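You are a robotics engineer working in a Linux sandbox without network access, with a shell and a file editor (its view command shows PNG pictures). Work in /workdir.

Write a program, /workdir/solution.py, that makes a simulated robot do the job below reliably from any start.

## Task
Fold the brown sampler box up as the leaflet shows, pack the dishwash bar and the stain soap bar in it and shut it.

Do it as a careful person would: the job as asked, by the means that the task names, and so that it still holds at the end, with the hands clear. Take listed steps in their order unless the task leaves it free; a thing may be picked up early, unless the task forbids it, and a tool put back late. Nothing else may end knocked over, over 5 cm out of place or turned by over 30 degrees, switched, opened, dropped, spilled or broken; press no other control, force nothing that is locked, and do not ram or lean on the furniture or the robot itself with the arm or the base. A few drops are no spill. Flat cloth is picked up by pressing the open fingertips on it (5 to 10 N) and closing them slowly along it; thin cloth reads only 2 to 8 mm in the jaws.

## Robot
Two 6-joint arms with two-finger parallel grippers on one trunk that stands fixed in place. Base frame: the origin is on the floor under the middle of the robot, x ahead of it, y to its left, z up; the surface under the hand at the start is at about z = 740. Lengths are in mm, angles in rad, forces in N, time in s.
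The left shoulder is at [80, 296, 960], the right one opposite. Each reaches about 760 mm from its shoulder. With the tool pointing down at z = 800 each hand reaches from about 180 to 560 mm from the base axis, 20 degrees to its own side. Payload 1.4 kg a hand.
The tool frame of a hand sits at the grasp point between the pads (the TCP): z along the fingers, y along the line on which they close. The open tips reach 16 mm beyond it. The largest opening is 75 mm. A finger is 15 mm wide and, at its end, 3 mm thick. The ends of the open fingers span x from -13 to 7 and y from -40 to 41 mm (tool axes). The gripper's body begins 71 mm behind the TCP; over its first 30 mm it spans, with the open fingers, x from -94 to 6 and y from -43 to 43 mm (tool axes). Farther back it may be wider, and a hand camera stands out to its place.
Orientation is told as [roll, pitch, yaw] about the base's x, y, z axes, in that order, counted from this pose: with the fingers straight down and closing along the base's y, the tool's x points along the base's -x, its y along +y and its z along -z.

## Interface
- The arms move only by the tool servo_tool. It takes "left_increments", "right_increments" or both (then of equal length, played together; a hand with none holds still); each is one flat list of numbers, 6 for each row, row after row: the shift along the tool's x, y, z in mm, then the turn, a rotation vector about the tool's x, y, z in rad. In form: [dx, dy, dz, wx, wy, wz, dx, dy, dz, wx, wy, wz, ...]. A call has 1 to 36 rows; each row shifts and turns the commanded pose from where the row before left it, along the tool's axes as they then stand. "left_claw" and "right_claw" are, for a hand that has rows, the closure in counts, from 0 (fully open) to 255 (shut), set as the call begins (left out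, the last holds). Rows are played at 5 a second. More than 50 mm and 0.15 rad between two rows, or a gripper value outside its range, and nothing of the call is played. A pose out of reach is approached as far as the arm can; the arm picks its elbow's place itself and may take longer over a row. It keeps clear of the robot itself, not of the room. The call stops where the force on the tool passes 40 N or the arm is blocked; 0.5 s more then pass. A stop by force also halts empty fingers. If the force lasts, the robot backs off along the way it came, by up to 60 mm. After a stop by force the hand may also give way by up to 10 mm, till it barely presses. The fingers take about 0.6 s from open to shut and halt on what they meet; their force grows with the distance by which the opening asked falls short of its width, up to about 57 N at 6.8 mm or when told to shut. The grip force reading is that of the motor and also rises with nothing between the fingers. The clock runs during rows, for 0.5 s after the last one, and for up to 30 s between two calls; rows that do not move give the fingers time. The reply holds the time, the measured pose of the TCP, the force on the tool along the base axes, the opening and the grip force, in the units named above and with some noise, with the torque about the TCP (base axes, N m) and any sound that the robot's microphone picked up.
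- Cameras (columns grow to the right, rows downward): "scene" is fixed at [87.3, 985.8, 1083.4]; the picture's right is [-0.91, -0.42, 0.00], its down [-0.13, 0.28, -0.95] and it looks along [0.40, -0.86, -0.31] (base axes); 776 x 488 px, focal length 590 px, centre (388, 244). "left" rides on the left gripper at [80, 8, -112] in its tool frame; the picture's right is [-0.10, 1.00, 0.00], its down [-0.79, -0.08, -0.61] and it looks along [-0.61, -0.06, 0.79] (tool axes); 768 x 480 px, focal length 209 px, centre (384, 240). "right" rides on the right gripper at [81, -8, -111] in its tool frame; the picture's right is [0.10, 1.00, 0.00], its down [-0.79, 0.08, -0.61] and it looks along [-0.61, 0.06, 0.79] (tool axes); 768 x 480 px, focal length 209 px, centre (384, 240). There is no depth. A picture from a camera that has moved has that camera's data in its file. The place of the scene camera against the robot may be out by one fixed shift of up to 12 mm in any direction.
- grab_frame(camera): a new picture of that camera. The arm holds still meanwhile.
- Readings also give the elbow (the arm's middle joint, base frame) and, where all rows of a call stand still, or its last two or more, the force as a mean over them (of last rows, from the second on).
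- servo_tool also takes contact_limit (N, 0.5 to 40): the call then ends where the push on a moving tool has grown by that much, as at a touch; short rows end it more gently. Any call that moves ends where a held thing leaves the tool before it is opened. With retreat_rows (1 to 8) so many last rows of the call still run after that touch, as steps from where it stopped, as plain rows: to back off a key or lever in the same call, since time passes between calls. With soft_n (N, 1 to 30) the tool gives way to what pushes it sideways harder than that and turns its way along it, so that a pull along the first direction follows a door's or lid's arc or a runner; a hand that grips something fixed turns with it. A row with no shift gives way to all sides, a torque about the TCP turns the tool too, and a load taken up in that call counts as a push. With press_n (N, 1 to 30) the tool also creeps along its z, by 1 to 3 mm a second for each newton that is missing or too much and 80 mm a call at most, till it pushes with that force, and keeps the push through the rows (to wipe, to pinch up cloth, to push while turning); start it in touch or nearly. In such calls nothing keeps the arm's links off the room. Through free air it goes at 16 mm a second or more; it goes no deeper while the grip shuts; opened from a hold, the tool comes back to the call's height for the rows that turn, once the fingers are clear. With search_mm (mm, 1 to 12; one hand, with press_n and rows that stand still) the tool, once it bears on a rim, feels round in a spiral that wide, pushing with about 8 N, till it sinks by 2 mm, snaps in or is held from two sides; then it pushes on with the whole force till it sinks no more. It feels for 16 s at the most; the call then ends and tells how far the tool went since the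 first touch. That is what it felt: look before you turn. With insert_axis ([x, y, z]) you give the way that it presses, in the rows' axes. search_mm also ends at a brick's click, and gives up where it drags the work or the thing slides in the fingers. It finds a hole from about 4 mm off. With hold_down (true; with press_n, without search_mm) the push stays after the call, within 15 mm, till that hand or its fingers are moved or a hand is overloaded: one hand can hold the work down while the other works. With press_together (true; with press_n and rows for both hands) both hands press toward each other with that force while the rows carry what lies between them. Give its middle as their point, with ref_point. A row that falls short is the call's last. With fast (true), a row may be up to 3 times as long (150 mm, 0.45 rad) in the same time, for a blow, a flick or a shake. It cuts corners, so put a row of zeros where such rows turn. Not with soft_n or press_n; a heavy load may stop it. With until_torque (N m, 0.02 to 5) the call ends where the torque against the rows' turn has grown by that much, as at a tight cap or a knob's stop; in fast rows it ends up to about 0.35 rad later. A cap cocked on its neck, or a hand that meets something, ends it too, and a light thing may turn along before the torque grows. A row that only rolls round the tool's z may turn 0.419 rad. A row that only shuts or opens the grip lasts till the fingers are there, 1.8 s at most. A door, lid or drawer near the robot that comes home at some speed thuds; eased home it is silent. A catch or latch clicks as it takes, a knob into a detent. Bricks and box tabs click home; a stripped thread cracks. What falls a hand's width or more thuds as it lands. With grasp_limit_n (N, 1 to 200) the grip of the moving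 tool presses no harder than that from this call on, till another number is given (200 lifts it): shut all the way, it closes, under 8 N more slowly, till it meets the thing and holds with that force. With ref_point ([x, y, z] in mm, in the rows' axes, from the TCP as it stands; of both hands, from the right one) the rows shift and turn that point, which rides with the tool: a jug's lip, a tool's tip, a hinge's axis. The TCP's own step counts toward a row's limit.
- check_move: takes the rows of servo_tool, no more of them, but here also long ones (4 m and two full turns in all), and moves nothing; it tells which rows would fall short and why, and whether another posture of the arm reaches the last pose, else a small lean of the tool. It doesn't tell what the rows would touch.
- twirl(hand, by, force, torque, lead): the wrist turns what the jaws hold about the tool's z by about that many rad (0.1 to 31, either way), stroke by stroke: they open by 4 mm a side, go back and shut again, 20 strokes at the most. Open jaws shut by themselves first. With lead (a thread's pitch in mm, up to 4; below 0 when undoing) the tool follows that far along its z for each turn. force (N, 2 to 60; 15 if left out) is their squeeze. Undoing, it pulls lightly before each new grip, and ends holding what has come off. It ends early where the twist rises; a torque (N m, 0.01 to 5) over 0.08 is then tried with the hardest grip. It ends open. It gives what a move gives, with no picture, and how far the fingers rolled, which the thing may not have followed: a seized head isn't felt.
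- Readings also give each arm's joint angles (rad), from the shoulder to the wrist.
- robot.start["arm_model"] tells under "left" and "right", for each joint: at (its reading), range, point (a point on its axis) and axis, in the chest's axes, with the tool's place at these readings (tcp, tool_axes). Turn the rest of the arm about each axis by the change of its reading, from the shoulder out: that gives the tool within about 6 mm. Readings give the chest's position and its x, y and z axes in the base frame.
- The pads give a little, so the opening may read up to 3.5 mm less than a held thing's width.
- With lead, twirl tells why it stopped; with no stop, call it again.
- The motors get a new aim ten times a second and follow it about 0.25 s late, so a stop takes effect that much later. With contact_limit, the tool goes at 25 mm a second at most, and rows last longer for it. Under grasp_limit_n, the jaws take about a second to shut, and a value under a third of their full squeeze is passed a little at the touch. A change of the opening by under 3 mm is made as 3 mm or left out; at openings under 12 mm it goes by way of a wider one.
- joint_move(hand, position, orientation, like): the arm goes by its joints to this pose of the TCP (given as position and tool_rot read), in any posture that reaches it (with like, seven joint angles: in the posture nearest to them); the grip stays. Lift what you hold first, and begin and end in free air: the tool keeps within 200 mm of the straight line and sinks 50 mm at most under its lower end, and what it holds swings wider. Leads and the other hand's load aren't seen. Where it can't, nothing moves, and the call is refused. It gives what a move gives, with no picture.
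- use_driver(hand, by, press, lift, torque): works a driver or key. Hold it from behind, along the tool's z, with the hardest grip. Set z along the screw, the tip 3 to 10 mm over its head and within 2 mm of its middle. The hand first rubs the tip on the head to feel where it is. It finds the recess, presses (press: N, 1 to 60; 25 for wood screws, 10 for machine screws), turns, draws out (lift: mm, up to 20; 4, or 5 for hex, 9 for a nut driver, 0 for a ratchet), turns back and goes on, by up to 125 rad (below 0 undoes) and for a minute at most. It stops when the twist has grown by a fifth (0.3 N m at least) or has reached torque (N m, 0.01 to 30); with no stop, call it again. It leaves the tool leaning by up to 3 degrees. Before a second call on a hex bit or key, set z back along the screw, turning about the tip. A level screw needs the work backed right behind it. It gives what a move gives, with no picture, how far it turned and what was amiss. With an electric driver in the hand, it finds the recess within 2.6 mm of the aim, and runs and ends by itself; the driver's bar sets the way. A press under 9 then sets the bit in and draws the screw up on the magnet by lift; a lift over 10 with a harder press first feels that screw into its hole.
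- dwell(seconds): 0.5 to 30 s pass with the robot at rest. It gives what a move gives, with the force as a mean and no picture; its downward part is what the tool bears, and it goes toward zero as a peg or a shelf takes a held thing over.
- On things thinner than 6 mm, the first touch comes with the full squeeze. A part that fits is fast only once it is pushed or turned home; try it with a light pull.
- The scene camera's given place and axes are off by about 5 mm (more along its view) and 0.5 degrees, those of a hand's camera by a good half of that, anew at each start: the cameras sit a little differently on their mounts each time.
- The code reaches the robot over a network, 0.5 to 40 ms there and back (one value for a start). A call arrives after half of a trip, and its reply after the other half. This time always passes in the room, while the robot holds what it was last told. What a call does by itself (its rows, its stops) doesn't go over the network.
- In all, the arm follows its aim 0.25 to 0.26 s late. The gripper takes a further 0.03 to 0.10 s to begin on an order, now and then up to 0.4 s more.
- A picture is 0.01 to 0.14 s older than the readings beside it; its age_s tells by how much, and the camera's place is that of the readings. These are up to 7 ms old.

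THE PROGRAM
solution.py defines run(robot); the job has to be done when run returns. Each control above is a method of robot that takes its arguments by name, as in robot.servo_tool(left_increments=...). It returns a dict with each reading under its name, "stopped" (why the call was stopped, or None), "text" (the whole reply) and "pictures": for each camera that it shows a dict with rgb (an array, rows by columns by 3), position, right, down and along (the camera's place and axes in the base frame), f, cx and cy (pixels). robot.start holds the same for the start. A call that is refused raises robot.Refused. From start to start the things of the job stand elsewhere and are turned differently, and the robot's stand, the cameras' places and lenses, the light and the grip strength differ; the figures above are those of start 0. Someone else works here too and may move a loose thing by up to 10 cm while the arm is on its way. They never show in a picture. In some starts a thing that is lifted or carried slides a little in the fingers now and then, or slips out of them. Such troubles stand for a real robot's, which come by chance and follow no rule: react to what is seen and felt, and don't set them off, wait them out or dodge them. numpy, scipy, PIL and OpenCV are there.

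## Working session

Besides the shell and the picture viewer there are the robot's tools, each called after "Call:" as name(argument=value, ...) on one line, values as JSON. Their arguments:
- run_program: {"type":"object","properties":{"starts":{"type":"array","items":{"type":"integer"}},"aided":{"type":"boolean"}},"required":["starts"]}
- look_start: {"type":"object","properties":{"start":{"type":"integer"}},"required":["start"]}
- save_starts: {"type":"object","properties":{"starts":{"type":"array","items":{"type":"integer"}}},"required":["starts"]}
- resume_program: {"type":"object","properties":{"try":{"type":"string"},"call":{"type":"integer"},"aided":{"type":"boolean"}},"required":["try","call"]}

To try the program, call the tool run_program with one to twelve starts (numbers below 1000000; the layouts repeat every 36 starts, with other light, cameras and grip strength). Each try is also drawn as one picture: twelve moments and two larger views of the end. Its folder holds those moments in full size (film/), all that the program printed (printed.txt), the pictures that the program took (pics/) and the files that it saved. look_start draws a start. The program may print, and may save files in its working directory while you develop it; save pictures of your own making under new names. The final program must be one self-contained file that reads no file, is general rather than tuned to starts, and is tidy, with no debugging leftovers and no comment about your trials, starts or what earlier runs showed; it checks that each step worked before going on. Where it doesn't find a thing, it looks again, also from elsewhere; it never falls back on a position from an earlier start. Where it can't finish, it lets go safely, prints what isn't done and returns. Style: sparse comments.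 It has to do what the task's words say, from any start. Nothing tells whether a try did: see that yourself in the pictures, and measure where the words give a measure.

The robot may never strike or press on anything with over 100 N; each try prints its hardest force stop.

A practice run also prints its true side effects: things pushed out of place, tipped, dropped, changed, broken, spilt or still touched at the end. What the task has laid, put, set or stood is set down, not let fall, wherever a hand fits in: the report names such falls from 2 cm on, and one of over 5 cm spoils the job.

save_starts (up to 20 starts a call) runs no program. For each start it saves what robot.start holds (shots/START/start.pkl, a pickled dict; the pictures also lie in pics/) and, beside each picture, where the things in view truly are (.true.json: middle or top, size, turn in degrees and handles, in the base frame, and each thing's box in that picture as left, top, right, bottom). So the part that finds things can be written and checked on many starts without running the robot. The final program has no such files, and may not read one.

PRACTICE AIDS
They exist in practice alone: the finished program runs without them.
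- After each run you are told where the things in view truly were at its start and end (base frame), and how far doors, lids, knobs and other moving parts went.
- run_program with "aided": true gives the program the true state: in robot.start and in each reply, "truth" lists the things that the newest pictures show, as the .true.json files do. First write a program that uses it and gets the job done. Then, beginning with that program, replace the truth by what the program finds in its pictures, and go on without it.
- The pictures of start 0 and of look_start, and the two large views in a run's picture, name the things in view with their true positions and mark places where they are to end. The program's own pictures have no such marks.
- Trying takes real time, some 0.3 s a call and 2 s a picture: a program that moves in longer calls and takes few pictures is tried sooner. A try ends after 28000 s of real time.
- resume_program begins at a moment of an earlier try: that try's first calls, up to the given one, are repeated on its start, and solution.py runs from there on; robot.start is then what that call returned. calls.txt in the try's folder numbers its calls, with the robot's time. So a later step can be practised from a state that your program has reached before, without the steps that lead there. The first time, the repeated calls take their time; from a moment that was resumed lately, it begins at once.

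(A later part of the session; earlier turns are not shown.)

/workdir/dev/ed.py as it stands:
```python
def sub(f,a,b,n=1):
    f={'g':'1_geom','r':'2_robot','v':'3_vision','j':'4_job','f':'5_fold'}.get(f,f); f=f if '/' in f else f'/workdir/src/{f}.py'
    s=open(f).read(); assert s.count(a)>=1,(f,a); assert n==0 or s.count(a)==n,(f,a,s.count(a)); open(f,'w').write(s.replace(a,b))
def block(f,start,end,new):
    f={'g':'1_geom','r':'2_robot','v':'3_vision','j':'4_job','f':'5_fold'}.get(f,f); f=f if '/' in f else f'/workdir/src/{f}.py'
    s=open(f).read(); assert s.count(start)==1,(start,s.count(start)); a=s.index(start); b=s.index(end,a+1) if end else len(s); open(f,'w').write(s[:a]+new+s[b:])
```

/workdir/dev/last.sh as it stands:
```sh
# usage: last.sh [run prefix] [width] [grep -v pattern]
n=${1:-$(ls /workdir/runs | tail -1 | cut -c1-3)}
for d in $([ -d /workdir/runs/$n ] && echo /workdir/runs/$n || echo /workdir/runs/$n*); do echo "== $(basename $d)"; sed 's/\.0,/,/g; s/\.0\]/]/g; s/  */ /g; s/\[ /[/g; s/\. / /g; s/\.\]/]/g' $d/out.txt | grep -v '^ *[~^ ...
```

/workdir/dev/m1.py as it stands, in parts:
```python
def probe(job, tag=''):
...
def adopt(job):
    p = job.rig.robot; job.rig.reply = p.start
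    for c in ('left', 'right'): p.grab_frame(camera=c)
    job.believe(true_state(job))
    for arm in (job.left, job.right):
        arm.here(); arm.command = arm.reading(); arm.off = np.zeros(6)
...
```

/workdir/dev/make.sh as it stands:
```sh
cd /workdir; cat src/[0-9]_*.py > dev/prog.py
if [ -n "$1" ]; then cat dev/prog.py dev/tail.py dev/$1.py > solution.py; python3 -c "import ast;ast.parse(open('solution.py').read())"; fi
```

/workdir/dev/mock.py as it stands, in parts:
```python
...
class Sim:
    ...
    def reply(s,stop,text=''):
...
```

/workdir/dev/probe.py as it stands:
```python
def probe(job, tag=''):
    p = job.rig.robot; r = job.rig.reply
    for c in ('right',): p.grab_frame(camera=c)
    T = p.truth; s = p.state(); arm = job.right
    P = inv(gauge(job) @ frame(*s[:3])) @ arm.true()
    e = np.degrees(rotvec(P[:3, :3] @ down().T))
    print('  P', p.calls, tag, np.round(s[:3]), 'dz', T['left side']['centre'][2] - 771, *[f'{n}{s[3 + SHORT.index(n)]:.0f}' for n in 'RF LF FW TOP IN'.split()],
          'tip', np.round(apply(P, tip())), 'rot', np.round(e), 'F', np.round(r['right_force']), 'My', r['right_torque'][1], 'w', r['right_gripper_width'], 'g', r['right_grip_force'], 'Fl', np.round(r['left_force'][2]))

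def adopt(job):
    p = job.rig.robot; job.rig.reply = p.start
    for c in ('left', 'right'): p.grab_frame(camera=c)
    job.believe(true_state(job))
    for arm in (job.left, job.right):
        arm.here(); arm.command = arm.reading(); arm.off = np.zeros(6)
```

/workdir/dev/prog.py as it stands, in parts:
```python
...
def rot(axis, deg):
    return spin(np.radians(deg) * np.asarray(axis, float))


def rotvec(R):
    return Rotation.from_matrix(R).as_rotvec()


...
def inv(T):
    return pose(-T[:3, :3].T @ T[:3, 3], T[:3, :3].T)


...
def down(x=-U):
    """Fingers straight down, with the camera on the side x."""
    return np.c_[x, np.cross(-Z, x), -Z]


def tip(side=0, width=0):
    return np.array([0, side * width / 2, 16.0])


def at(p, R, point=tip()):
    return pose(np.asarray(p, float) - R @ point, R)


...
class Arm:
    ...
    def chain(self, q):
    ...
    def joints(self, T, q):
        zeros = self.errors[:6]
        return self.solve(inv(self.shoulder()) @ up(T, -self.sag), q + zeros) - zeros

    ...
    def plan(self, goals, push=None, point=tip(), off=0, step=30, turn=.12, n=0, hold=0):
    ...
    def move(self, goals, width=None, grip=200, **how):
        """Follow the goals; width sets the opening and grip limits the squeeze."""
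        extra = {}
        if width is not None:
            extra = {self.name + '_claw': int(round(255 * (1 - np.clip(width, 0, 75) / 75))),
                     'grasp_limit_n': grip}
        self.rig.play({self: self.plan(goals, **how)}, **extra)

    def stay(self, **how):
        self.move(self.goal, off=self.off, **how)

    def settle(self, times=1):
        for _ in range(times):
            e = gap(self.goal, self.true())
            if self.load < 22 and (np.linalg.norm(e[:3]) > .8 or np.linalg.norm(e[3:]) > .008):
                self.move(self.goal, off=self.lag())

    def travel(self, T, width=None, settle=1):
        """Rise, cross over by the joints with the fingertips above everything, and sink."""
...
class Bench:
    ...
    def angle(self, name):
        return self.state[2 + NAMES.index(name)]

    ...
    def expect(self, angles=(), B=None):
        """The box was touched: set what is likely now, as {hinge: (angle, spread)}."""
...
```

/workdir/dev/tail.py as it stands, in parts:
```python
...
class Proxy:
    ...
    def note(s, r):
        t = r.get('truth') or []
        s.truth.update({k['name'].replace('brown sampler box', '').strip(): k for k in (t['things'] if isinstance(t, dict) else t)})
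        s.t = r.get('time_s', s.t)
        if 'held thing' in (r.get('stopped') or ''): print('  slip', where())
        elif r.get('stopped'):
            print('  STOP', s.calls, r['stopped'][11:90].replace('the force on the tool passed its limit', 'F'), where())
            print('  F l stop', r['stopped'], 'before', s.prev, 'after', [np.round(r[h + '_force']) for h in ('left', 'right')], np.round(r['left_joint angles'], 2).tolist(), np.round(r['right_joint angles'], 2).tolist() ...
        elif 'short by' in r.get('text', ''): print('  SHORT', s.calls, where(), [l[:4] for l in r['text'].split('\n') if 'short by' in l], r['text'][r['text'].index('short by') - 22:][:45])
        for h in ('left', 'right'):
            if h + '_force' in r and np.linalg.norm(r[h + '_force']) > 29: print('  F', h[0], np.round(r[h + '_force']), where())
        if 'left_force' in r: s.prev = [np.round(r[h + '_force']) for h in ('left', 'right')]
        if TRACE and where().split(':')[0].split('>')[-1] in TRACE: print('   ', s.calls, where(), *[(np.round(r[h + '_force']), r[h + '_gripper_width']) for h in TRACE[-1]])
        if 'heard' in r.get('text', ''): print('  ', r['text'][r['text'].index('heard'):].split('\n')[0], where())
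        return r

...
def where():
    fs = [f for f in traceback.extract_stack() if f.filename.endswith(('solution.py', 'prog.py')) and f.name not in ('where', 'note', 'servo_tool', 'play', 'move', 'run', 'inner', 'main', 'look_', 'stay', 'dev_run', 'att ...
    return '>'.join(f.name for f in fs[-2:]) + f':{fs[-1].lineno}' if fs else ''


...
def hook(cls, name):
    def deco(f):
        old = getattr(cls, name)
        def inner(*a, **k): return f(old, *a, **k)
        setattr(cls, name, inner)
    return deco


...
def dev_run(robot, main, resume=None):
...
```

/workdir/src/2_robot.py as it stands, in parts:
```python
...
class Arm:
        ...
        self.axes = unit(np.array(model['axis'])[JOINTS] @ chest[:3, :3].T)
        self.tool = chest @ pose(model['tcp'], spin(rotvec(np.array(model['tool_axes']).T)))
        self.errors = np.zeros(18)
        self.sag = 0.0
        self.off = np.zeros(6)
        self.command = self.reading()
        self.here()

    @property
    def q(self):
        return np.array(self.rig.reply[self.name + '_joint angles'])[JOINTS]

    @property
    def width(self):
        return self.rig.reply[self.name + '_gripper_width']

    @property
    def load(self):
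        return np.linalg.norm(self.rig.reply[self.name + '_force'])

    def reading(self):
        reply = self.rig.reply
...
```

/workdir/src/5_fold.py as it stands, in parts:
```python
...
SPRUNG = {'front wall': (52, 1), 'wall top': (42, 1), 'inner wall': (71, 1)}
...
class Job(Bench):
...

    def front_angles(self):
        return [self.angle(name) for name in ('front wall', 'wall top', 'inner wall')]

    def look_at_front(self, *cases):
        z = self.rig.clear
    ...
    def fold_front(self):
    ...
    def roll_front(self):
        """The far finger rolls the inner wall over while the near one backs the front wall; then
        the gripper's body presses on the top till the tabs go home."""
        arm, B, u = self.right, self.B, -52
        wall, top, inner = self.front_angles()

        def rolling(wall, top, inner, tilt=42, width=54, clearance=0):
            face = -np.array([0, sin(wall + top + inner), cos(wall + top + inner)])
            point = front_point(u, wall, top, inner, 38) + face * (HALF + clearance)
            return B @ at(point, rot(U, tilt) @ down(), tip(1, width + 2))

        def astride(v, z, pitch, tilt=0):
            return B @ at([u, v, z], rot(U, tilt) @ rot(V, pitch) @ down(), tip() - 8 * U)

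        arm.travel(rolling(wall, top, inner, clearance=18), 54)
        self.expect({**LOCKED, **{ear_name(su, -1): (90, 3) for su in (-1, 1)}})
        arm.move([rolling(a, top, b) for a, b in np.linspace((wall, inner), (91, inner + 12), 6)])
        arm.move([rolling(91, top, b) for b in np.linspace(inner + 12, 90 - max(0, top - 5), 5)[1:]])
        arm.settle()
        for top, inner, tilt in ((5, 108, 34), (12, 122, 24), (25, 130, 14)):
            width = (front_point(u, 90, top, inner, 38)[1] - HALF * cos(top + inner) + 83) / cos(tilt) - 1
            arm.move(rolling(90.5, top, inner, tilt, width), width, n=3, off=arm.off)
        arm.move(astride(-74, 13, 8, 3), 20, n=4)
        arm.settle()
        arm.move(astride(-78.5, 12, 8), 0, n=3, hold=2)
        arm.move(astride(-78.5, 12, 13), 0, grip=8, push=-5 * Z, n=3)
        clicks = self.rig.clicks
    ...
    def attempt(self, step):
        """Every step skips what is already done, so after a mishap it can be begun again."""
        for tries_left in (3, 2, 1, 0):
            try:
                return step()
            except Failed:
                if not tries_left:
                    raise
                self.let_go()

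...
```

```bash
cd /workdir && sh dev/last.sh "" 220
```

```text
== 072_start225
 P 429 [381 72 -1] dz 0.0 RF90 LF90 FW90 TOP58 IN122 tip [-62 -79 12] rot [-0 8 0] F [-5 -6 0] My 0.06 w 8.4 g 29.5 Fl 15.0
 P 431 [381 72 -1] dz 0.0 RF90 LF90 FW90 TOP59 IN121 tip [-60 -81 11] rot [-1 12 -1] F [-7 -5 5] My -0.41 w 8.6 g 30.0 Fl 15.0
 P 433 16 [381 72 -1] dz 0.0 RF90 LF90 FW90 TOP59 IN120 tip [-59 -80 11] rot [-1 15 -0] F [-6 -4 11] My -0.44 w 8.6 g 30.1 Fl 16.0
 P 435 19 [385 72 1] dz 0.0 RF90 LF90 FW90 TOP60 IN119 tip [-61 -81 10] rot [-2 16 -1] F [-12 -6 16] My -3.26 w 8.6 g 29.9 Fl 14.0
 P 437 22 [389 70 3] dz 2.0 RF90 LF90 FW90 TOP62 IN118 tip [-61 -81 12] rot [-3 17 -2] F [-13 -6 21] My -4.8 w 8.9 g 31.5 Fl 17.0
 F r [-12 -5 27] 
 P 439 25 [391 68 4] dz 7.0 RF90 LF90 FW90 TOP64 IN116 tip [-61 -81 13] rot [-4 19 -2] F [-12 -5 27] My -5.92 w 9.1 g 32.7 Fl 20.0
 P 441 back [384 66 0] dz 0.0 RF90 LF90 FW90 TOP64 IN116 tip [-63 -77 12] rot [-1 13 -0] F [8 0 5] My 0.48 w 8.6 g 30.3 Fl 11.0
 P 443 16 [384 67 0] dz 0.0 RF90 LF90 FW90 TOP63 IN116 tip [-62 -79 10] rot [-2 15 -1] F [-5 -6 12] My -0.49 w 8.6 g 30.3 Fl 12.0
 P 445 19 [386 67 1] dz 0.0 RF90 LF90 FW90 TOP64 IN115 tip [-61 -79 10] rot [-3 16 -2] F [-12 -8 16] My -3.03 w 8.9 g 31.0 Fl 12.0
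 P 447 22 [390 67 2] dz 3.0 RF90 LF90 FW90 TOP66 IN114 tip [-60 -81 11] rot [-4 17 -2] F [-14 -8 21] My -4.93 w 9.1 g 32.9 Fl 17.0
 F r [-12 -6 27] 
 P 449 25 [392 66 3] dz 7.0 RF90 LF90 FW90 TOP67 IN113 tip [-61 -82 13] rot [-4 19 -2] F [-12 -6 27] My -5.9 w 9.4 g 34.1 Fl 20.0
MARK end c449 t601 pics13 real16 cpu1 mem92
```

```bash
cd /workdir && cat dev/probe.py - > dev/m1.py <<'E'
def main(job):
    r = job.rig.robot.start
    print(r['stopped'], r['right_gripper_width'], r['right_grip_force'])
    adopt(job)
    arm, B, u = job.right, job.B, -52
    def astride(v, z, pitch, tilt=0):
        return B @ at([u, v, z], rot(U, tilt) @ rot(V, pitch) @ down(), tip() - 8 * U)
    arm.goal = astride(-78.5, 12, 8); arm.command = arm.chain(arm.joints(arm.goal, arm.q))[0]
    probe(job)
    arm.move(astride(-78.5, 12, 8), 0, n=3, hold=2); probe(job, 'squeeze')
    arm.move(astride(-78.5, 12, 13), 0, grip=8, push=-5 * Z, n=3); probe(job, 'ease')
    if job.rig.reply['right_grip_force'] > 16:
        arm.stay(width=14, n=3); probe(job, 'open')
        arm.stay(width=0, grip=8, n=8); probe(job, 'soft')
    for pitch in (16, 19, 22, 25):
        if job.rig.clicks < 2:
            arm.move(astride(-78.5, 12, pitch), push=-10 * Z, n=2); probe(job, pitch)

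def run(robot): dev_run(robot, main, '067_start225/mark_c426')
E
sh dev/make.sh m1
```

```text
(no output)
```

Call:
resume_program(try="066_start225", call=412, aided=true)

```text
start 225: the program ran to its end; ended at 596 s after 13 calls; force stops 0; side effects: sampler is still touched; sampler front is still touched; sampler inner is still touched; sampler roll is still touched; sampler does not stay where it was left; picture: runs/073_start225/film.png
truly, at the start (base frame, mm): brown sampler box middle [438.0, 55.0, 741.0], turned 17.0 degrees; dishwash bar middle [372.0, -289.0, 749.0], turned 108.0 degrees; brown sampler box inside top [437.0, 57.0, 743.0], turned 17.0 degrees; stain soap bar middle [485.0, -244.0, 749.0], turned 111.0 degrees; brown sampler box lid flap middle [345.0, 358.0, 741.0], turned to 0.0 degrees (shut 90.0, open 0.0); brown sampler box lid middle [375.0, 262.0, 741.0], turned to 0.0 degrees (shut 90.0, open 0.0); brown sampler box left lid wing middle [274.0, 234.0, 741.0], turned to 0.0 degrees (shut 90.0, open 0.0); brown sampler box right lid wing middle [473.0, 296.0, 741.0], turned to 0.0 degrees (shut 90.0, open 0.0); brown sampler box back wall middle [405.0, 161.0, 741.0], turned to -0.0 degrees (shut 90.0, open 0.0); brown sampler box left back ear middle [296.0, 124.0, 741.0], turned to 0.0 degrees (shut 90.0, open 0.0); brown sampler box right back ear middle [517.0, 192.0, 741.0], turned to 0.0 degrees (shut 90.0, open 0.0)
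truly, at the end (base frame, mm): brown sampler box middle [386.0, 69.0, 743.0], turned 2.0 degrees; dishwash bar middle [372.0, -289.0, 749.0], turned 108.0 degrees; brown sampler box inside top [386.0, 71.0, 745.0], turned 2.0 degrees; stain soap bar middle [485.0, -244.0, 749.0], turned 111.0 degrees; brown sampler box left front ear middle [331.0, -11.0, 774.0], turned to 90.0 degrees (shut 90.0, open 0.0); brown sampler box left back ear middle [326.0, 146.0, 774.0], turned to 90.0 degrees (shut 90.0, open 0.0); brown sampler box front wall middle [389.0, -12.0, 772.0], turned to 90.4 degrees (shut 90.0, open 0.0); brown sampler box inner wall middle [389.0, -5.0, 774.0], turned to 100.7 degrees (shut 90.0, open 0.0); brown sampler box left side middle [299.0, 67.0, 774.0], turned to 88.8 degrees (shut 90.0, open 0.0); brown sampler box wall top middle [389.0, -8.0, 802.0], turned to 79.7 degrees (shut 90.0, open 0.0); brown sampler box back wall middle [382.0, 180.0, 743.0], turned to 0.4 degrees (shut 90.0, open 0.0); brown sampler box right back ear middle [442.0, 149.0, 772.0], turned to 89.8 degrees (shut 90.0, open 0.0); brown sampler box right side middle [473.0, 72.0, 771.0], turned to 88.7 degrees (shut 90.0, open 0.0); brown sampler box lid middle [379.0, 286.0, 744.0], turned to -0.1 degrees (shut 90.0, open 0.0); brown sampler box left lid wing middle [275.0, 286.0, 746.0], turned to 0.1 degrees (shut 90.0, open 0.0); brown sampler box right lid wing middle [483.0, 292.0, 742.0], turned to 0.5 degrees (shut 90.0, open 0.0)
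truly, parts that move: brown sampler box lid flap turns from 90 (shut) to 0 (open) degrees: 0 at the start, 0 to 0 on the way, 0 at the end; brown sampler box lid turns from 90 (shut) to 0 (open) degrees: 0 at the start, -0.1 to 0 on the way, -0.1 at the end; brown sampler box left lid wing turns from 90 (shut) to 0 (open) degrees: 0 at the start, 0 to 0.1 on the way, 0.1 at the end; brown sampler box right lid wing turns from 90 (shut) to 0 (open) degrees: 0 at the start, 0 to 0.5 on the way, 0.5 at the end; brown sampler box back wall turns from 90 (shut) to 0 (open) degrees: -0 at the start, -0 to 0.4 on the way, 0.4 at the end; brown sampler box left back ear turns from 90 (shut) to 0 (open) degrees: 0 at the start, 0 to 90 on the way, 90 at the end; brown sampler box right back ear turns from 90 (shut) to 0 (open) degrees: 0 at the start, 0 to 89.8 on the way, 89.8 at the end; brown sampler box left front ear turns from 90 (shut) to 0 (open) degrees: 89.9 at the start, 89.9 to 90 on the way, 90 at the end
```

```bash
cd /workdir && sh dev/last.sh "" 220
```

```text
== 073_start225
None 19.7 3.6
 P 429 [381 72 -1] dz 0.0 RF90 LF90 FW90 TOP41 IN125 tip [-62 -74 12] rot [2 8 1] F [-1 -4 8] My 0.04 w 19.7 g 3.6 Fl 15.0
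 P 431 squeeze [381 72 -1] dz 0.0 RF90 LF90 FW90 TOP57 IN123 tip [-62 -79 11] rot [1 8 0] F [-1 -2 6] My 0.15 w 8.4 g 58.1 Fl 16.0
 P 433 ease [381 72 -1] dz 0.0 RF90 LF90 FW90 TOP59 IN120 tip [-62 -77 10] rot [1 13 0] F [-2 -4 10] My -0.14 w 9.1 g 10.4 Fl 16.0
 P 435 16 [381 72 -1] dz 0.0 RF90 LF90 FW90 TOP62 IN118 tip [-61 -79 8] rot [-0 15 -1] F [-8 -7 17] My -2.41 w 9.1 g 9.4 Fl 15.0
 P 437 19 [384 71 0] dz 0.0 RF90 LF90 FW90 TOP73 IN107 tip [-60 -81 8] rot [-2 16 -1] F [-13 -4 22] My -4.45 w 9.1 g 11.5 Fl 15.0
 F r [-14 -5 27] 
 heard: click, click 
 P 439 22 [386 69 2] dz 3.0 RF90 LF90 FW90 TOP80 IN101 tip [-61 -80 9] rot [-3 17 -2] F [-14 -5 27] My -5.68 w 9.4 g 12.2 Fl 17.0
MARK end c439 t596 pics8 real9 cpu0 mem92
```

```bash
cd /workdir && python3 - <<'E'
import sys; sys.path.insert(0,'dev')
from ed import sub
sub('src/5_fold.py', """        arm.move(astride(-78.5, 12, 8), 0, n=3, hold=2)
        arm.move(astride(-78.5, 12, 13), 0, grip=8, push=-5 * Z, n=3)
""", """        for _ in range(3):
            arm.move(astride(-78.5, 12, 8), 0, n=3, hold=4)
            arm.move(astride(-78.5, 12, 13), 0, grip=8, push=-5 * Z, n=3, hold=1)
            if arm.squeeze < 16:
                break
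""")
sub('src/2_robot.py', """    @property
    def load(self):""", """    @property
    def squeeze(self):
        return self.rig.reply[self.name + '_grip_force']

    @property
    def load(self):""")
E
grep -n "^EAR\|^SIDE\|^HALF\|^WING" -A1 src/1_geom.py | head -12
cat dev/probe.py - > dev/m1.py <<'E'
JOB = []
@hook(Rig, 'play')
def _(old, rig, *a, **k):
    try:
        old(rig, *a, **k)
    finally:
        if JOB and 'roll_front' in where().split('>')[-1]: probe(JOB[0], where()[-4:])

def main(job):
    adopt(job); JOB.append(job)
    job.expect(SPRUNG)
    job.fold_front()

def run(robot): dev_run(robot, main, '067_start225/mark_c426')
E
sh dev/make.sh m1
```

```text
16:HALF = 1.5
17-
--
135:SIDE = [(86.5, -78.2), (145, -78.2), (145, 78.2), (86.5, 78.2)]
136:EAR = [(90, 78.2), (143.3, 78.2), (143.3, 118), (134.5, 138.5), (90, 138.5)]
137:WING = [(82, 146), (91.2, 148.5), (101.4, 154.2), (113.4, 167), (122.8, 181), (133.3, 203),
138-        (133.3, 267.5), (82, 287.3)]
```

Call:
resume_program(try="066_start225", call=424, aided=true)

```text
start 225: the program ran to its end; ended at 662 s after 71 calls; force stops 0; side effects: none; picture: runs/074_start225/film.png
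truly, at the start (base frame, mm): brown sampler box middle [438.0, 55.0, 741.0], turned 17.0 degrees; dishwash bar middle [372.0, -289.0, 749.0], turned 108.0 degrees; brown sampler box inside top [437.0, 57.0, 743.0], turned 17.0 degrees; stain soap bar middle [485.0, -244.0, 749.0], turned 111.0 degrees; brown sampler box lid flap middle [345.0, 358.0, 741.0], turned to 0.0 degrees (shut 90.0, open 0.0); brown sampler box lid middle [375.0, 262.0, 741.0], turned to 0.0 degrees (shut 90.0, open 0.0); brown sampler box left lid wing middle [274.0, 234.0, 741.0], turned to 0.0 degrees (shut 90.0, open 0.0); brown sampler box right lid wing middle [473.0, 296.0, 741.0], turned to 0.0 degrees (shut 90.0, open 0.0); brown sampler box back wall middle [405.0, 161.0, 741.0], turned to -0.0 degrees (shut 90.0, open 0.0); brown sampler box left back ear middle [296.0, 124.0, 741.0], turned to 0.0 degrees (shut 90.0, open 0.0); brown sampler box right back ear middle [517.0, 192.0, 741.0], turned to 0.0 degrees (shut 90.0, open 0.0)
truly, at the end (base frame, mm): brown sampler box middle [400.0, 72.0, 742.0], turned 8.0 degrees; dishwash bar middle [372.0, -289.0, 749.0], turned 108.0 degrees; brown sampler box inside top [400.0, 74.0, 743.0], turned 8.0 degrees; stain soap bar middle [485.0, -244.0, 749.0], turned 111.0 degrees; brown sampler box wall top middle [411.0, -6.0, 800.0], turned to 88.0 degrees (shut 90.0, open 0.0); brown sampler box inner wall middle [411.0, -2.0, 771.0], turned to 91.3 degrees (shut 90.0, open 0.0); brown sampler box front wall middle [412.0, -9.0, 771.0], turned to 89.5 degrees (shut 90.0, open 0.0); brown sampler box right front ear middle [468.0, 2.0, 771.0], turned to 89.6 degrees (shut 90.0, open 0.0); brown sampler box left front ear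 middle [354.0, -14.0, 771.0], turned to 89.6 degrees (shut 90.0, open 0.0); brown sampler box left back ear middle [332.0, 141.0, 771.0], turned to 90.0 degrees (shut 90.0, open 0.0); brown sampler box back wall middle [385.0, 182.0, 742.0], turned to -0.0 degrees (shut 90.0, open 0.0); brown sampler box right side middle [486.0, 84.0, 771.0], turned to 89.2 degrees (shut 90.0, open 0.0); brown sampler box left side middle [314.0, 60.0, 771.0], turned to 89.2 degrees (shut 90.0, open 0.0); brown sampler box lid middle [370.0, 286.0, 742.0], turned to 0.0 degrees (shut 90.0, open 0.0); brown sampler box right back ear middle [446.0, 158.0, 771.0], turned to 89.8 degrees (shut 90.0, open 0.0); brown sampler box left lid wing middle [266.0, 275.0, 742.0], turned to 0.1 degrees (shut 90.0, open 0.0)
truly, parts that move: brown sampler box lid flap turns from 90 (shut) to 0 (open) degrees: 0 at the start, 0 to 0 on the way, -0 at the end; brown sampler box lid turns from 90 (shut) to 0 (open) degrees: 0 at the start, -0.2 to 0.1 on the way, 0 at the end; brown sampler box left lid wing turns from 90 (shut) to 0 (open) degrees: 0 at the start, 0 to 0.1 on the way, 0.1 at the end; brown sampler box right lid wing turns from 90 (shut) to 0 (open) degrees: 0 at the start, 0 to 0.5 on the way, 0.5 at the end; brown sampler box back wall turns from 90 (shut) to 0 (open) degrees: -0 at the start, -1.3 to 0.9 on the way, -0 at the end; brown sampler box left back ear turns from 90 (shut) to 0 (open) degrees: 0 at the start, 0 to 90 on the way, 90 at the end; brown sampler box right back ear turns from 90 (shut) to 0 (open) degrees: 0 at the start, 0 to 89.8 on the way, 89.8 at the end; brown sampler box left front ear turns from 90 (shut) to 0 (open) degrees: 90 at the start, 89.4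 to 95.1 on the way, 89.6 at the end
```

```bash
cd /workdir && sh dev/last.sh "" 170 "slip\|F l stop" | uniq -f 2
```

```text
== 074_start225
L1 c433 t608 fold_front q0.98 [390 66 3] e[-1.6 -0.5 -0.8] FW52(-1) TOP37(+2) IN72(-2) /0.92 /0.88
L3 c437 t612 fold_front q0.99 [392 66 3] e[0.4 -0.1 -0.9] 
 P 443 1408 [391 71 5] dz 0.0 RF89 LF89 FW52 TOP37 IN72 tip [-53 -114 66] rot [41 0 -1] F [-1 1 3] My 0.07 w 54.0 g 0.0 Fl 8.0
 P 445 1408 [391 71 5] dz 0.0 RF89 LF89 FW52 TOP37 IN72 tip [-52 -110 64] rot [42 -1 0] F [2 -0 2] My 0.02 w 54.0 g 0.0 Fl 10.0
 P 447 1410 [391 71 5] dz 0.0 RF110 LF95 FW79 TOP38 IN78 tip [-56 -65 34] rot [43 0 1] F [-4 -10 13] My -0.12 w 54.7 g 4.1 Fl 9.0
 P 449 1411 [391 71 5] dz 0.0 RF112 LF92 FW80 TOP37 IN78 tip [-54 -64 38] rot [41 -0 0] F [0 -2 -5] My -0.05 w 54.2 g 3.1 Fl 9.0
 P 452 1412 [391 71 5] dz 0.0 RF91 LF92 FW81 TOP38 IN77 tip [-54 -63 39] rot [40 -0 -1] F [7 -1 -7] My -0.02 w 54.2 g 2.0 Fl 14.0
 P 455 1415 [391 71 4] dz 0.0 RF91 LF92 FW90 TOP39 IN78 tip [-51 -63 40] rot [34 -0 -0] F [2 -2 -0] My -0.06 w 44.6 g 2.0 Fl 15.0
 P 458 1415 [391 72 4] dz 0.0 RF91 LF92 FW90 TOP44 IN89 tip [-52 -68 38] rot [24 -0 -0] F [-6 -7 4] My -0.16 w 32.4 g 1.5 Fl 16.0
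 P 462 1415 [391 72 4] dz 0.0 RF90 LF90 FW89 TOP52 IN106 tip [-53 -72 33] rot [14 -0 -0] F [-5 -8 -0] My -0.04 w 20.4 g 2.4 Fl 15.0
 P 465 1416 [391 72 4] dz 0.0 RF90 LF90 FW90 TOP54 IN112 tip [-55 -73 18] rot [4 7 1] F [-4 -5 4] My 0.0 w 20.2 g 1.6 Fl 15.0
 P 468 1417 [391 72 4] dz 0.0 RF90 LF90 FW90 TOP54 IN114 tip [-60 -74 12] rot [3 8 0] F [2 1 4] My 0.03 w 20.2 g 0.4 Fl 14.0
 P 471 1419 [391 72 4] dz 0.0 RF90 LF90 FW90 TOP60 IN120 tip [-59 -80 12] rot [0 8 0] F [-7 -6 -2] My 0.13 w 8.4 g 58.0 Fl 15.0
 P 473 1420 [391 72 4] dz 0.0 RF90 LF90 FW90 TOP60 IN119 tip [-59 -81 11] rot [-1 12 -0] F [-9 -7 2] My -0.15 w 9.1 g 9.8 Fl 16.0
 SHORT 474 fold_front>roll_front:1426 ['righ'] d meet the other arm; short by 4.0 mm and 0.0
 SHORT 475 fold_front>roll_front:1426 ['righ'] d meet the other arm; short by 13.0 mm and 0.
 P 476 1426 [391 72 4] dz 0.0 RF90 LF90 FW90 TOP60 IN119 tip [-59 -81 11] rot [-1 12 -0] F [-7 -6 3] My -0.2 w 9.1 g 10.2 Fl 16.0
 P 479 1426 [398 71 7] dz 0.0 RF90 LF90 FW90 TOP66 IN114 tip [-60 -80 10] rot [-2 16 -1] F [-14 -5 15] My -3.24 w 9.1 g 10.7 Fl 15.0
 heard: click, click fold_front>roll_front:1426
 P 481 1426 [401 70 8] dz 0.0 RF90 LF90 FW90 TOP81 IN100 tip [-61 -81 12] rot [-2 18 -1] F [-5 1 21] My -3.51 w 9.6 g 7.3 Fl 11.0
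 P 483 1427 [401 70 8] dz 0.0 RF90 LF90 FW90 TOP81 IN98 tip [-62 -78 13] rot [-1 19 -2] F [-6 -3 20] My -2.14 w 13.7 g 0.0 Fl 12.0
L4 c490 t652 fold_front q0.98 [399 67 7] e[-0.9 0.4 -0.2] RF90(+12) FW90(+0) TOP81(+3) IN98(-2) /0.92 /0.82
 F r [2 4 32] seat_top>bear:381
MARK end c497 t662 pics29 real48 cpu2 mem139
```

```bash
cd /workdir && grep -h "F l stop" runs/065_start91/out.txt runs/058_start36/out.txt | sed 's/the force on the tool passed its limit//; s/(the readings.*measured one//' | cut -c1-330; grep -h STOP runs/06[1-57]*/out.txt | awk '{print $5,$NF}' | sort | uniq -c | sort -rn | head -20; grep -h SHORT runs/06[1-57]*/out.txt | awk '{print $3,$5,$6,$7,$8,$9}' | sort | uniq -c | sort -rn | head
```

```text
  F l stop stopped in row 2 (left hand):  at 40 N  before [array([ 6., -7., 21.]), array([-0., -0.,  0.])] after [array([ 5., -2.,  8.]), array([0., 1., 0.])] [0.14, 0.86, 0.0, 1.48, 0.68, 1.53, 0.15] [0.14, 0.11, 0.0, 2.04, 1.0, 1.57, 0.13]
  F l stop stopped in row 1 (left hand):  at 40 N  before [array([ 1.,  0., 16.]), array([-11.,  -2.,  27.])] after [array([-2., -0.,  3.]), array([6., 5., 7.])] [0.39, 0.68, 0.0, 1.94, 0.37, 1.19, 0.44] [0.68, 1.16, 0.0, 0.97, 1.29, 1.44, 0.64]
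  F l stop stopped in row 2 (left hand):  at 48 N  before [array([ 4., -1.,  8.]), array([ 3., -0.,  4.])] after [array([-8., -2., 14.]), array([0., 0., 2.])] [0.18, 1.3, 0.0, 0.58, 1.31, 1.61, -1.66] [0.61, 0.93, 0.0, 1.31, 0.84, 1.59, 0.83]
  F l stop stopped in row 7 (left hand):  at 46 N  before [array([-5.,  1.,  1.]), array([1., 0., 5.])] after [array([ 5., -1.,  8.]), array([5., 3., 2.])] [0.17, 1.15, 0.0, 1.04, 1.62, 1.56, -1.6] [0.62, 0.93, 0.0, 1.31, 0.87, 1.58, 0.8]
  F l stop stopped in row 2 (right hand):  at 45 N  before [array([-1.,  2.,  2.]), array([ -2., -11.,  30.])] after [array([10.,  1., -0.]), array([ 0., -4.,  8.])] [0.17, 1.15, 0.0, 1.05, 1.56, 1.6, -1.59] [0.26, 0.48, 0.0, 2.16, 0.36, 0.71, 0.29]
      3 (right take>pinch:1120
      2 (left take>scoop:1152
      2 (left take>pinch:1131
      2 (left take>pinch:1117
      1 (right take>pinch:1117
      1 (left take>scoop:1154
      1 (left take>pinch:1128
      1 (left take>pinch:1120
      1 (left prepare>bring:967
      1 (left fold_front>roll_front:1420
    752 fold_sides>fold_side:1239 hand out of reach, approached
      8 fold_sides>fold_side:1236 hand out of reach, approached
```

```bash
cd /workdir && python3 - <<'E'
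import sys; sys.path.insert(0,'dev')
from ed import sub
sub('src/5_fold.py', """        arm, B, u = self.right, self.B, -52
        wall, top, inner = self.front_angles()
""", """        arm, B, u = self.right, self.B, -52
        wall, bent = self.angle('front wall'), self.angle('wall top') + self.angle('inner wall')
        upright = min(bent + 12, 86)
""")
sub('src/5_fold.py', """        arm.travel(rolling(wall, top, inner, clearance=18), 54)
""", """        arm.travel(rolling(wall, 0, bent, clearance=18), 54)
""")
sub('src/5_fold.py', """        arm.move([rolling(a, top, b) for a, b in np.linspace((wall, inner), (91, inner + 12), 6)])
        arm.move([rolling(91, top, b) for b in np.linspace(inner + 12, 90 - max(0, top - 5), 5)[1:]])
""", """        arm.move([rolling(a, 0, b) for a, b in np.linspace((wall, min(bent, 100)), (91, upright), 6)])
        arm.move([rolling(91, 0, b) for b in np.linspace(upright, 90, 5)[1:]])
""")
sub('src/5_fold.py', """    def front_angles(self):
        return [self.angle(name) for name in ('front wall', 'wall top', 'inner wall')]

""", "")
sub('src/5_fold.py', "for tries_left in (3, 2, 1, 0):", "for tries_left in range(5, -1, -1):")
E
grep -n front_angles src/*.py dev/tail.py; sh dev/make.sh m1
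```

```text
(no output)
```

Call:
resume_program(try="066_start225", call=424, aided=true)

```text
start 225: the program ran to its end; ended at 705 s after 136 calls; force stops 0; side effects: none; picture: runs/075_start225/film.png
truly, at the start (base frame, mm): brown sampler box middle [438.0, 55.0, 741.0], turned 17.0 degrees; dishwash bar middle [372.0, -289.0, 749.0], turned 108.0 degrees; brown sampler box inside top [437.0, 57.0, 743.0], turned 17.0 degrees; stain soap bar middle [485.0, -244.0, 749.0], turned 111.0 degrees; brown sampler box lid flap middle [345.0, 358.0, 741.0], turned to 0.0 degrees (shut 90.0, open 0.0); brown sampler box lid middle [375.0, 262.0, 741.0], turned to 0.0 degrees (shut 90.0, open 0.0); brown sampler box left lid wing middle [274.0, 234.0, 741.0], turned to 0.0 degrees (shut 90.0, open 0.0); brown sampler box right lid wing middle [473.0, 296.0, 741.0], turned to 0.0 degrees (shut 90.0, open 0.0); brown sampler box back wall middle [405.0, 161.0, 741.0], turned to -0.0 degrees (shut 90.0, open 0.0); brown sampler box left back ear middle [296.0, 124.0, 741.0], turned to 0.0 degrees (shut 90.0, open 0.0); brown sampler box right back ear middle [517.0, 192.0, 741.0], turned to 0.0 degrees (shut 90.0, open 0.0)
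truly, at the end (base frame, mm): brown sampler box middle [398.0, 72.0, 742.0], turned 8.0 degrees; dishwash bar middle [372.0, -289.0, 749.0], turned 108.0 degrees; brown sampler box inside top [398.0, 74.0, 743.0], turned 8.0 degrees; stain soap bar middle [485.0, -244.0, 749.0], turned 111.0 degrees; brown sampler box wall top middle [409.0, -6.0, 800.0], turned to 89.0 degrees (shut 90.0, open 0.0); brown sampler box inner wall middle [409.0, -2.0, 771.0], turned to 90.3 degrees (shut 90.0, open 0.0); brown sampler box front wall middle [410.0, -9.0, 771.0], turned to 89.5 degrees (shut 90.0, open 0.0); brown sampler box right front ear middle [466.0, 2.0, 771.0], turned to 89.6 degrees (shut 90.0, open 0.0); brown sampler box left front ear middle [352.0, -13.0, 771.0], turned to 89.6 degrees (shut 90.0, open 0.0); brown sampler box left back ear middle [331.0, 142.0, 771.0], turned to 89.9 degrees (shut 90.0, open 0.0); brown sampler box back wall middle [383.0, 182.0, 742.0], turned to -0.2 degrees (shut 90.0, open 0.0); brown sampler box right side middle [484.0, 84.0, 771.0], turned to 89.2 degrees (shut 90.0, open 0.0); brown sampler box left side middle [312.0, 60.0, 771.0], turned to 89.2 degrees (shut 90.0, open 0.0); brown sampler box lid middle [369.0, 286.0, 741.0], turned to 0.1 degrees (shut 90.0, open 0.0); brown sampler box right back ear middle [444.0, 158.0, 771.0], turned to 89.8 degrees (shut 90.0, open 0.0); brown sampler box left lid wing middle [265.0, 275.0, 742.0], turned to 0.1 degrees (shut 90.0, open 0.0)
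truly, parts that move: brown sampler box lid flap turns from 90 (shut) to 0 (open) degrees: 0 at the start, 0 to 0 on the way, -0 at the end; brown sampler box lid turns from 90 (shut) to 0 (open) degrees: 0 at the start, -0.1 to 0.1 on the way, 0.1 at the end; brown sampler box left lid wing turns from 90 (shut) to 0 (open) degrees: 0 at the start, 0 to 0.1 on the way, 0.1 at the end; brown sampler box right lid wing turns from 90 (shut) to 0 (open) degrees: 0 at the start, 0 to 0.5 on the way, 0.5 at the end; brown sampler box back wall turns from 90 (shut) to 0 (open) degrees: -0 at the start, -0.8 to 0.1 on the way, -0.2 at the end; brown sampler box left back ear turns from 90 (shut) to 0 (open) degrees: 0 at the start, 0 to 90 on the way, 89.9 at the end; brown sampler box right back ear turns from 90 (shut) to 0 (open) degrees: 0 at the start, 0 to 89.8 on the way, 89.8 at the end; brown sampler box wall top turns from 90 (shut) to 0 (open) degrees: 36.8 at the start, 36.6 to 90.1 on the way, 89 at the end
```

```bash
cd /workdir && sh dev/last.sh "" 170 "slip\|F l stop" | uniq -f 2
```

```text
== 075_start225
L1 c433 t608 fold_front q0.98 [390 66 3] e[-1 -0.3 -0.8] FW52(-1) TOP37(+2) IN72(-2) /0.92 /0.88
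L3 c437 t612 fold_front q0.99 [392 66 3] e[0.4 0.2 -0.9] 
 P 443 1406 [391 71 5] dz 0.0 RF89 LF89 FW52 TOP37 IN72 tip [-54 -117 64] rot [41 -0 -1] F [-0 0 3] My 0.08 w 54.0 g 0.2 Fl 9.0
 P 445 1406 [391 71 5] dz 0.0 RF89 LF89 FW52 TOP37 IN72 tip [-51 -114 64] rot [42 -1 0] F [0 -0 2] My 0.01 w 54.0 g 0.1 Fl 8.0
 P 447 1408 [391 71 5] dz 0.0 RF89 LF89 FW79 TOP37 IN72 tip [-56 -68 51] rot [41 0 0] F [-5 -6 3] My -0.01 w 54.0 g 0.9 Fl 8.0
 P 449 1409 [391 71 5] dz 0.0 RF89 LF89 FW80 TOP37 IN72 tip [-54 -67 49] rot [41 -0 0] F [-1 -5 4] My 0.07 w 54.0 g 0.8 Fl 9.0
 P 451 1410 [391 71 5] dz 0.0 RF89 LF89 FW85 TOP37 IN72 tip [-54 -64 47] rot [41 -0 -1] F [-1 -3 5] My 0.08 w 54.0 g 0.2 Fl 9.0
 P 453 1413 [391 71 5] dz 0.0 RF90 LF90 FW90 TOP39 IN76 tip [-54 -63 39] rot [34 -0 -1] F [-4 -7 6] My 0.01 w 44.2 g 0.6 Fl 9.0
 P 455 1413 [391 71 4] dz 0.0 RF90 LF90 FW90 TOP46 IN93 tip [-52 -67 34] rot [24 -0 1] F [-5 -8 5] My -0.01 w 31.7 g 1.8 Fl 9.0
 P 458 1413 [391 71 4] dz 0.0 RF90 LF90 FW90 TOP52 IN109 tip [-52 -72 28] rot [14 0 0] F [-5 -8 6] My -0.02 w 20.2 g 2.7 Fl 14.0
 P 462 1414 [391 71 4] dz 0.0 RF90 LF90 FW90 TOP54 IN113 tip [-56 -73 16] rot [3 7 1] F [-3 -5 4] My -0.05 w 19.9 g 1.6 Fl 14.0
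 P 465 1415 [391 71 4] dz 0.0 RF90 LF90 FW90 TOP54 IN113 tip [-58 -74 14] rot [3 8 0] F [-0 -0 3] My -0.05 w 19.9 g 1.1 Fl 15.0
 P 467 1417 [391 71 4] dz 0.0 RF90 LF90 FW90 TOP60 IN120 tip [-57 -78 14] rot [0 7 0] F [-3 -6 2] My 0.41 w 8.4 g 57.8 Fl 13.0
 P 469 1418 [391 71 4] dz 0.0 RF90 LF90 FW90 TOP60 IN119 tip [-56 -80 13] rot [-0 10 -0] F [-5 -6 5] My -0.17 w 9.1 g 9.4 Fl 14.0
 SHORT 470 fold_front>roll_front:1424 ['righ'] d meet the other arm; short by 4.0 mm and 0.0
 SHORT 471 fold_front>roll_front:1424 ['righ'] d meet the other arm; short by 13.0 mm and 0.
 P 472 1424 [391 71 4] dz 0.0 RF90 LF90 FW90 TOP60 IN119 tip [-57 -80 13] rot [-1 11 -0] F [-5 -5 6] My -0.19 w 9.1 g 10.2 Fl 14.0
 SHORT 474 fold_front>roll_front:1424 ['righ'] d meet the other arm; short by 7.0 mm and 0.0
 SHORT 475 fold_front>roll_front:1424 ['righ'] d meet the other arm; short by 15.0 mm and 0.
 P 476 1424 [391 71 4] dz 0.0 RF90 LF90 FW90 TOP60 IN119 tip [-57 -80 13] rot [-1 11 -0] F [-5 -4 6] My -0.19 w 9.1 g 9.6 Fl 14.0
 SHORT 478 fold_front>roll_front:1424 ['righ'] d meet the other arm; short by 9.0 mm and 0.0
 P 483 1424 [391 71 4] dz 0.0 RF90 LF90 FW90 TOP60 IN119 tip [-57 -80 13] rot [-0 11 -0] F [-4 -3 5] My -0.18 w 9.1 g 9.4 Fl 14.0
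 SHORT 488 fold_front>roll_front:1424 ['righ'] d meet the other arm; short by 10.0 mm and 0.
 P 493 1424 [391 71 4] dz 0.0 RF90 LF90 FW90 TOP61 IN119 tip [-57 -79 14] rot [-0 11 -0] F [-3 -3 5] My -0.18 w 9.1 g 10.1 Fl 15.0
 P 499 1425 [391 71 4] dz 0.0 RF90 LF90 FW90 TOP57 IN119 tip [-57 -79 10] rot [-0 11 -0] F [3 3 1] My 0.02 w 12.0 g 1.4 Fl 15.0
L5 c506 t656 fold_front q0.98 [390 68 3] e[-0.9 1.4 0.1] FW52(-1) TOP37(+2) IN72(-2) /0.92 /0.88
L7 c510 t660 fold_front q0.99 [391 67 3] e[-0.3 0 -0.2] 
 P 516 1406 [391 72 4] dz 0.0 RF89 LF89 FW52 TOP37 IN72 tip [-55 -115 64] rot [41 1 -1] F [-1 -0 2] My 0.08 w 54.0 g 0.0 Fl 18.0
 P 518 1406 [391 72 4] dz 0.0 RF89 LF89 FW52 TOP37 IN72 tip [-51 -113 64] rot [42 -1 -0] F [-0 1 4] My 0.06 w 54.0 g 0.0 Fl 18.0
 P 520 1408 [391 72 4] dz 0.0 RF89 LF89 FW80 TOP37 IN72 tip [-57 -67 50] rot [41 1 1] F [-4 -6 4] My 0.07 w 54.0 g 0.3 Fl 18.0
 P 522 1409 [391 72 4] dz 0.0 RF89 LF89 FW82 TOP37 IN72 tip [-56 -66 48] rot [41 1 0] F [-2 -5 4] My 0.07 w 54.0 g 0.2 Fl 19.0
 P 524 1410 [391 72 4] dz 0.0 RF89 LF89 FW86 TOP37 IN72 tip [-56 -64 48] rot [42 1 -0] F [-5 -6 4] My 0.01 w 54.0 g 0.3 Fl 18.0
 P 526 1413 [391 72 4] dz 0.0 RF91 LF91 FW90 TOP39 IN75 tip [-54 -64 40] rot [34 0 -0] F [-5 -7 5] My 0.04 w 44.4 g 0.7 Fl 18.0
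 P 528 1413 [391 72 4] dz 0.0 RF91 LF91 FW90 TOP46 IN92 tip [-54 -67 34] rot [24 0 0] F [-6 -8 4] My -0.07 w 31.9 g 1.2 Fl 17.0
 P 530 1413 [391 72 4] dz 0.0 RF91 LF91 FW90 TOP52 IN108 tip [-54 -72 30] rot [14 0 0] F [-5 -6 5] My -0.01 w 19.9 g 2.2 Fl 17.0
 P 532 1414 [391 72 4] dz 0.0 RF90 LF90 FW90 TOP54 IN113 tip [-56 -72 16] rot [4 7 1] F [-3 -5 4] My 0.0 w 19.7 g 1.7 Fl 17.0
 P 534 1415 [391 72 4] dz 0.0 RF90 LF90 FW90 TOP54 IN114 tip [-59 -74 13] rot [3 8 0] F [-0 -2 5] My -0.01 w 19.7 g 1.2 Fl 18.0
 P 536 1417 [391 72 4] dz 0.0 RF90 LF90 FW90 TOP60 IN120 tip [-59 -78 13] rot [0 8 0] F [-6 -6 1] My 0.17 w 8.4 g 58.1 Fl 18.0
 P 538 1418 [391 72 4] dz 0.0 RF90 LF90 FW90 TOP60 IN119 tip [-58 -80 12] rot [-1 12 -0] F [-7 -6 6] My -0.19 w 9.1 g 10.2 Fl 17.0
 SHORT 539 fold_front>roll_front:1424 ['righ'] d meet the other arm; short by 4.0 mm and 0.0
 P 541 1424 [391 72 4] dz 0.0 RF90 LF90 FW90 TOP61 IN119 tip [-58 -79 11] rot [-0 15 0] F [-6 -4 13] My -0.85 w 9.1 g 10.0 Fl 17.0
 P 544 1424 [395 71 6] dz 0.0 RF90 LF90 FW90 TOP66 IN114 tip [-58 -80 9] rot [-2 16 -1] F [-14 -7 18] My -3.64 w 9.1 g 11.3 Fl 16.0
 heard: click, click fold_front>roll_front:1424
 P 546 1424 [399 70 8] dz 0.0 RF90 LF90 FW90 TOP80 IN101 tip [-60 -80 11] rot [-3 18 -2] F [-10 -4 22] My -3.82 w 9.6 g 7.5 Fl 14.0
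 P 548 1425 [399 70 8] dz 0.0 RF90 LF90 FW90 TOP80 IN99 tip [-62 -77 12] rot [-1 18 -3] F [1 0 22] My -2.2 w 13.9 g 1.7 Fl 15.0
L8 c555 t695 fold_front q0.98 [398 67 7] e[-0.7 0.6 -0.4] FW90(+0) TOP82(+2) IN97(-1) /0.92 /0.82
 F r [0 0 29] seat_top>bear:381
 F r [4 4 38] seat_top>bear:381
MARK end c562 t705 pics58 real98 cpu4 mem139
```

```bash
cd /workdir && cat dev/probe.py - > dev/m1.py <<'E'
def main(job):
    adopt(job)
    p = job.rig.robot
    arm, B, u = job.right, job.B, -52
    def astride(v, z, pitch, tilt=0):
        return B @ at([u, v, z], rot(U, tilt) @ rot(V, pitch) @ down(), tip() - 8 * U)
    arm.goal = astride(-78.5, 12, 13); arm.command = arm.chain(arm.joints(arm.goal, arm.q))[0]
    def check(tag):
        path = arm.plan([astride(-78.5, 12, a) for a in range(15, 40, 2)], n=1); arm.goal = astride(-78.5, 12, 13)
        flat, c = [], arm.command
        for T in path:
            s = inv(c) @ T; flat += [float(x) for x in (*s[:3, 3], *rotvec(s[:3, :3]))]; c = T
        r = p.r.check_move(right_increments=flat)
        print(tag, np.round(job.rig.reply['left_elbow']), np.round(job.rig.reply['right_elbow']), r['text'][:200].replace('\n', ' '))
    check('now')
    for uu, v, tilt, yaw, pitch in ((-35, 25, -20, 0, 0), (-35, 25, -26, 0, 0), (-35, 35, -20, 0, 0), (-35, 25, -20, -15, 0), (-35, 25, -20, 15, 0), (-35, 25, -20, 0, -8), (-35, 25, -20, 0, 8), (-35, 30, -26, 0, 0)):
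        job.left.move(B @ at([uu, v, 8], rot(U, tilt) @ rot(V, pitch) @ rot(Z, yaw) @ down()), n=3); job.left.settle()
        check((uu, v, tilt, yaw, pitch))

def run(robot): dev_run(robot, main, '067_start225/mark_c426')
E
sh dev/make.sh m1; sed -n '468,472p' runs/075_start225/calls.txt; grep -c . runs/075_start225/calls.txt
```

```text
468 637.4 s servo_tool
469 638.1 s servo_tool
470 638.1 s grab_frame
471 638.1 s grab_frame
472 638.8 s servo_tool
560
```

Call:
resume_program(try="075_start225", call=467, aided=true)

```text
start 225: the program ran to its end; ended at 656 s after 33 calls; force stops 0; side effects: sampler front is still touched; sampler inner is still touched; picture: runs/076_start225/film.png
truly, at the start (base frame, mm): brown sampler box middle [438.0, 55.0, 741.0], turned 17.0 degrees; dishwash bar middle [372.0, -289.0, 749.0], turned 108.0 degrees; brown sampler box inside top [437.0, 57.0, 743.0], turned 17.0 degrees; stain soap bar middle [485.0, -244.0, 749.0], turned 111.0 degrees; brown sampler box lid flap middle [345.0, 358.0, 741.0], turned to 0.0 degrees (shut 90.0, open 0.0); brown sampler box lid middle [375.0, 262.0, 741.0], turned to 0.0 degrees (shut 90.0, open 0.0); brown sampler box left lid wing middle [274.0, 234.0, 741.0], turned to 0.0 degrees (shut 90.0, open 0.0); brown sampler box right lid wing middle [473.0, 296.0, 741.0], turned to 0.0 degrees (shut 90.0, open 0.0); brown sampler box back wall middle [405.0, 161.0, 741.0], turned to -0.0 degrees (shut 90.0, open 0.0); brown sampler box left back ear middle [296.0, 124.0, 741.0], turned to 0.0 degrees (shut 90.0, open 0.0); brown sampler box right back ear middle [517.0, 192.0, 741.0], turned to 0.0 degrees (shut 90.0, open 0.0)
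truly, at the end (base frame, mm): brown sampler box middle [391.0, 72.0, 741.0], turned 4.0 degrees; dishwash bar middle [372.0, -289.0, 749.0], turned 108.0 degrees; brown sampler box inside top [391.0, 74.0, 743.0], turned 4.0 degrees; stain soap bar middle [485.0, -244.0, 749.0], turned 111.0 degrees; brown sampler box left front ear middle [339.0, -10.0, 771.0], turned to 90.0 degrees (shut 90.0, open 0.0); brown sampler box left back ear middle [327.0, 146.0, 771.0], turned to 89.5 degrees (shut 90.0, open 0.0); brown sampler box front wall middle [397.0, -9.0, 771.0], turned to 90.4 degrees (shut 90.0, open 0.0); brown sampler box inner wall middle [396.0, -3.0, 774.0], turned to 118.8 degrees (shut 90.0, open 0.0); brown sampler box wall top middle [397.0, -5.0, 801.0], turned to 60.8 degrees (shut 90.0, open 0.0); brown sampler box left side middle [304.0, 66.0, 771.0], turned to 88.2 degrees (shut 90.0, open 0.0); brown sampler box back wall middle [382.0, 183.0, 742.0], turned to -0.0 degrees (shut 90.0, open 0.0); brown sampler box right back ear middle [443.0, 159.0, 771.0], turned to 81.4 degrees (shut 90.0, open 0.0); brown sampler box right side middle [478.0, 79.0, 771.0], turned to 88.1 degrees (shut 90.0, open 0.0); brown sampler box lid middle [374.0, 288.0, 742.0], turned to -0.0 degrees (shut 90.0, open 0.0); brown sampler box left lid wing middle [270.0, 284.0, 742.0], turned to 0.1 degrees (shut 90.0, open 0.0); brown sampler box right lid wing middle [478.0, 299.0, 742.0], turned to 0.5 degrees (shut 90.0, open 0.0)
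truly, parts that move: brown sampler box lid flap turns from 90 (shut) to 0 (open) degrees: 0 at the start, 0 to 0 on the way, -0 at the end; brown sampler box lid turns from 90 (shut) to 0 (open) degrees: 0 at the start, -0.1 to 0 on the way, -0 at the end; brown sampler box left lid wing turns from 90 (shut) to 0 (open) degrees: 0 at the start, 0 to 0.1 on the way, 0.1 at the end; brown sampler box right lid wing turns from 90 (shut) to 0 (open) degrees: 0 at the start, 0 to 0.5 on the way, 0.5 at the end; brown sampler box back wall turns from 90 (shut) to 0 (open) degrees: -0 at the start, -0 to 0.1 on the way, -0 at the end; brown sampler box left back ear turns from 90 (shut) to 0 (open) degrees: 0 at the start, 0 to 90 on the way, 89.5 at the end; brown sampler box right back ear turns from 90 (shut) to 0 (open) degrees: 0 at the start, 0 to 89.8 on the way, 81.4 at the end; brown sampler box wall top turns from 90 (shut) to 0 (open) degrees: 36.8 at the start, 36.6 to 60.8 on the way, 60.8 at the end
```

```bash
cd /workdir && sh dev/last.sh "" 250 "slip\|F l stop" | uniq -f 2
```

```text
== 076_start225
now [227 227 1169] [240 -140 1105] right hand would fall short: row 8, 10, 11 (row 8: the arm would meet the other arm; short by 23.0 mm and 0.07 rad; another posture of the arm reaches the last pose)
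(-35, 25, -20, 0, 0) [226 228 1169] [240 -140 1105] right hand would fall short: row 8, 10, 11 (row 8: the arm would meet the other arm; short by 23.0 mm and 0.07 rad; another posture of the arm reaches the last pose)
(-35, 25, -26, 0, 0) [228 235 1170] [240 -140 1105] every row is in reach
(-35, 35, -20, 0, 0) [225 232 1171] [240 -140 1105] every row is in reach
 SHORT 435 ['left'] d meet the other arm; short by 3.0 mm and 0.0
 SHORT 436 ['left'] d meet the other arm; short by 6.0 mm and 0.0
 SHORT 437 ['left'] d meet the other arm; short by 7.0 mm and 0.0
 SHORT 438 ['left'] d meet the other arm; short by 6.0 mm and 0.0
(-35, 25, -20, -15, 0) [224 228 1171] [240 -140 1105] right hand would fall short: row 8, 10, 11 (row 8: the arm would meet the other arm; short by 23.0 mm and 0.07 rad; another posture of the arm reaches the last pose)
(-35, 25, -20, 15, 0) [225 233 1171] [240 -140 1105] every row is in reach
(-35, 25, -20, 0, -8) [205 232 1184] [240 -140 1105] every row is in reach
 SHORT 444 ['left'] d meet the other arm; short by 1.0 mm and 0.1
 SHORT 445 ['left'] d meet the other arm; short by 3.0 mm and 0.1
(-35, 25, -20, 0, 8) [212 231 1179] [240 -140 1105] every row is in reach
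(-35, 30, -26, 0, 0) [227 238 1171] [240 -140 1105] every row is in reach
MARK end c450 t656 pics2 real23 cpu1 mem92
```

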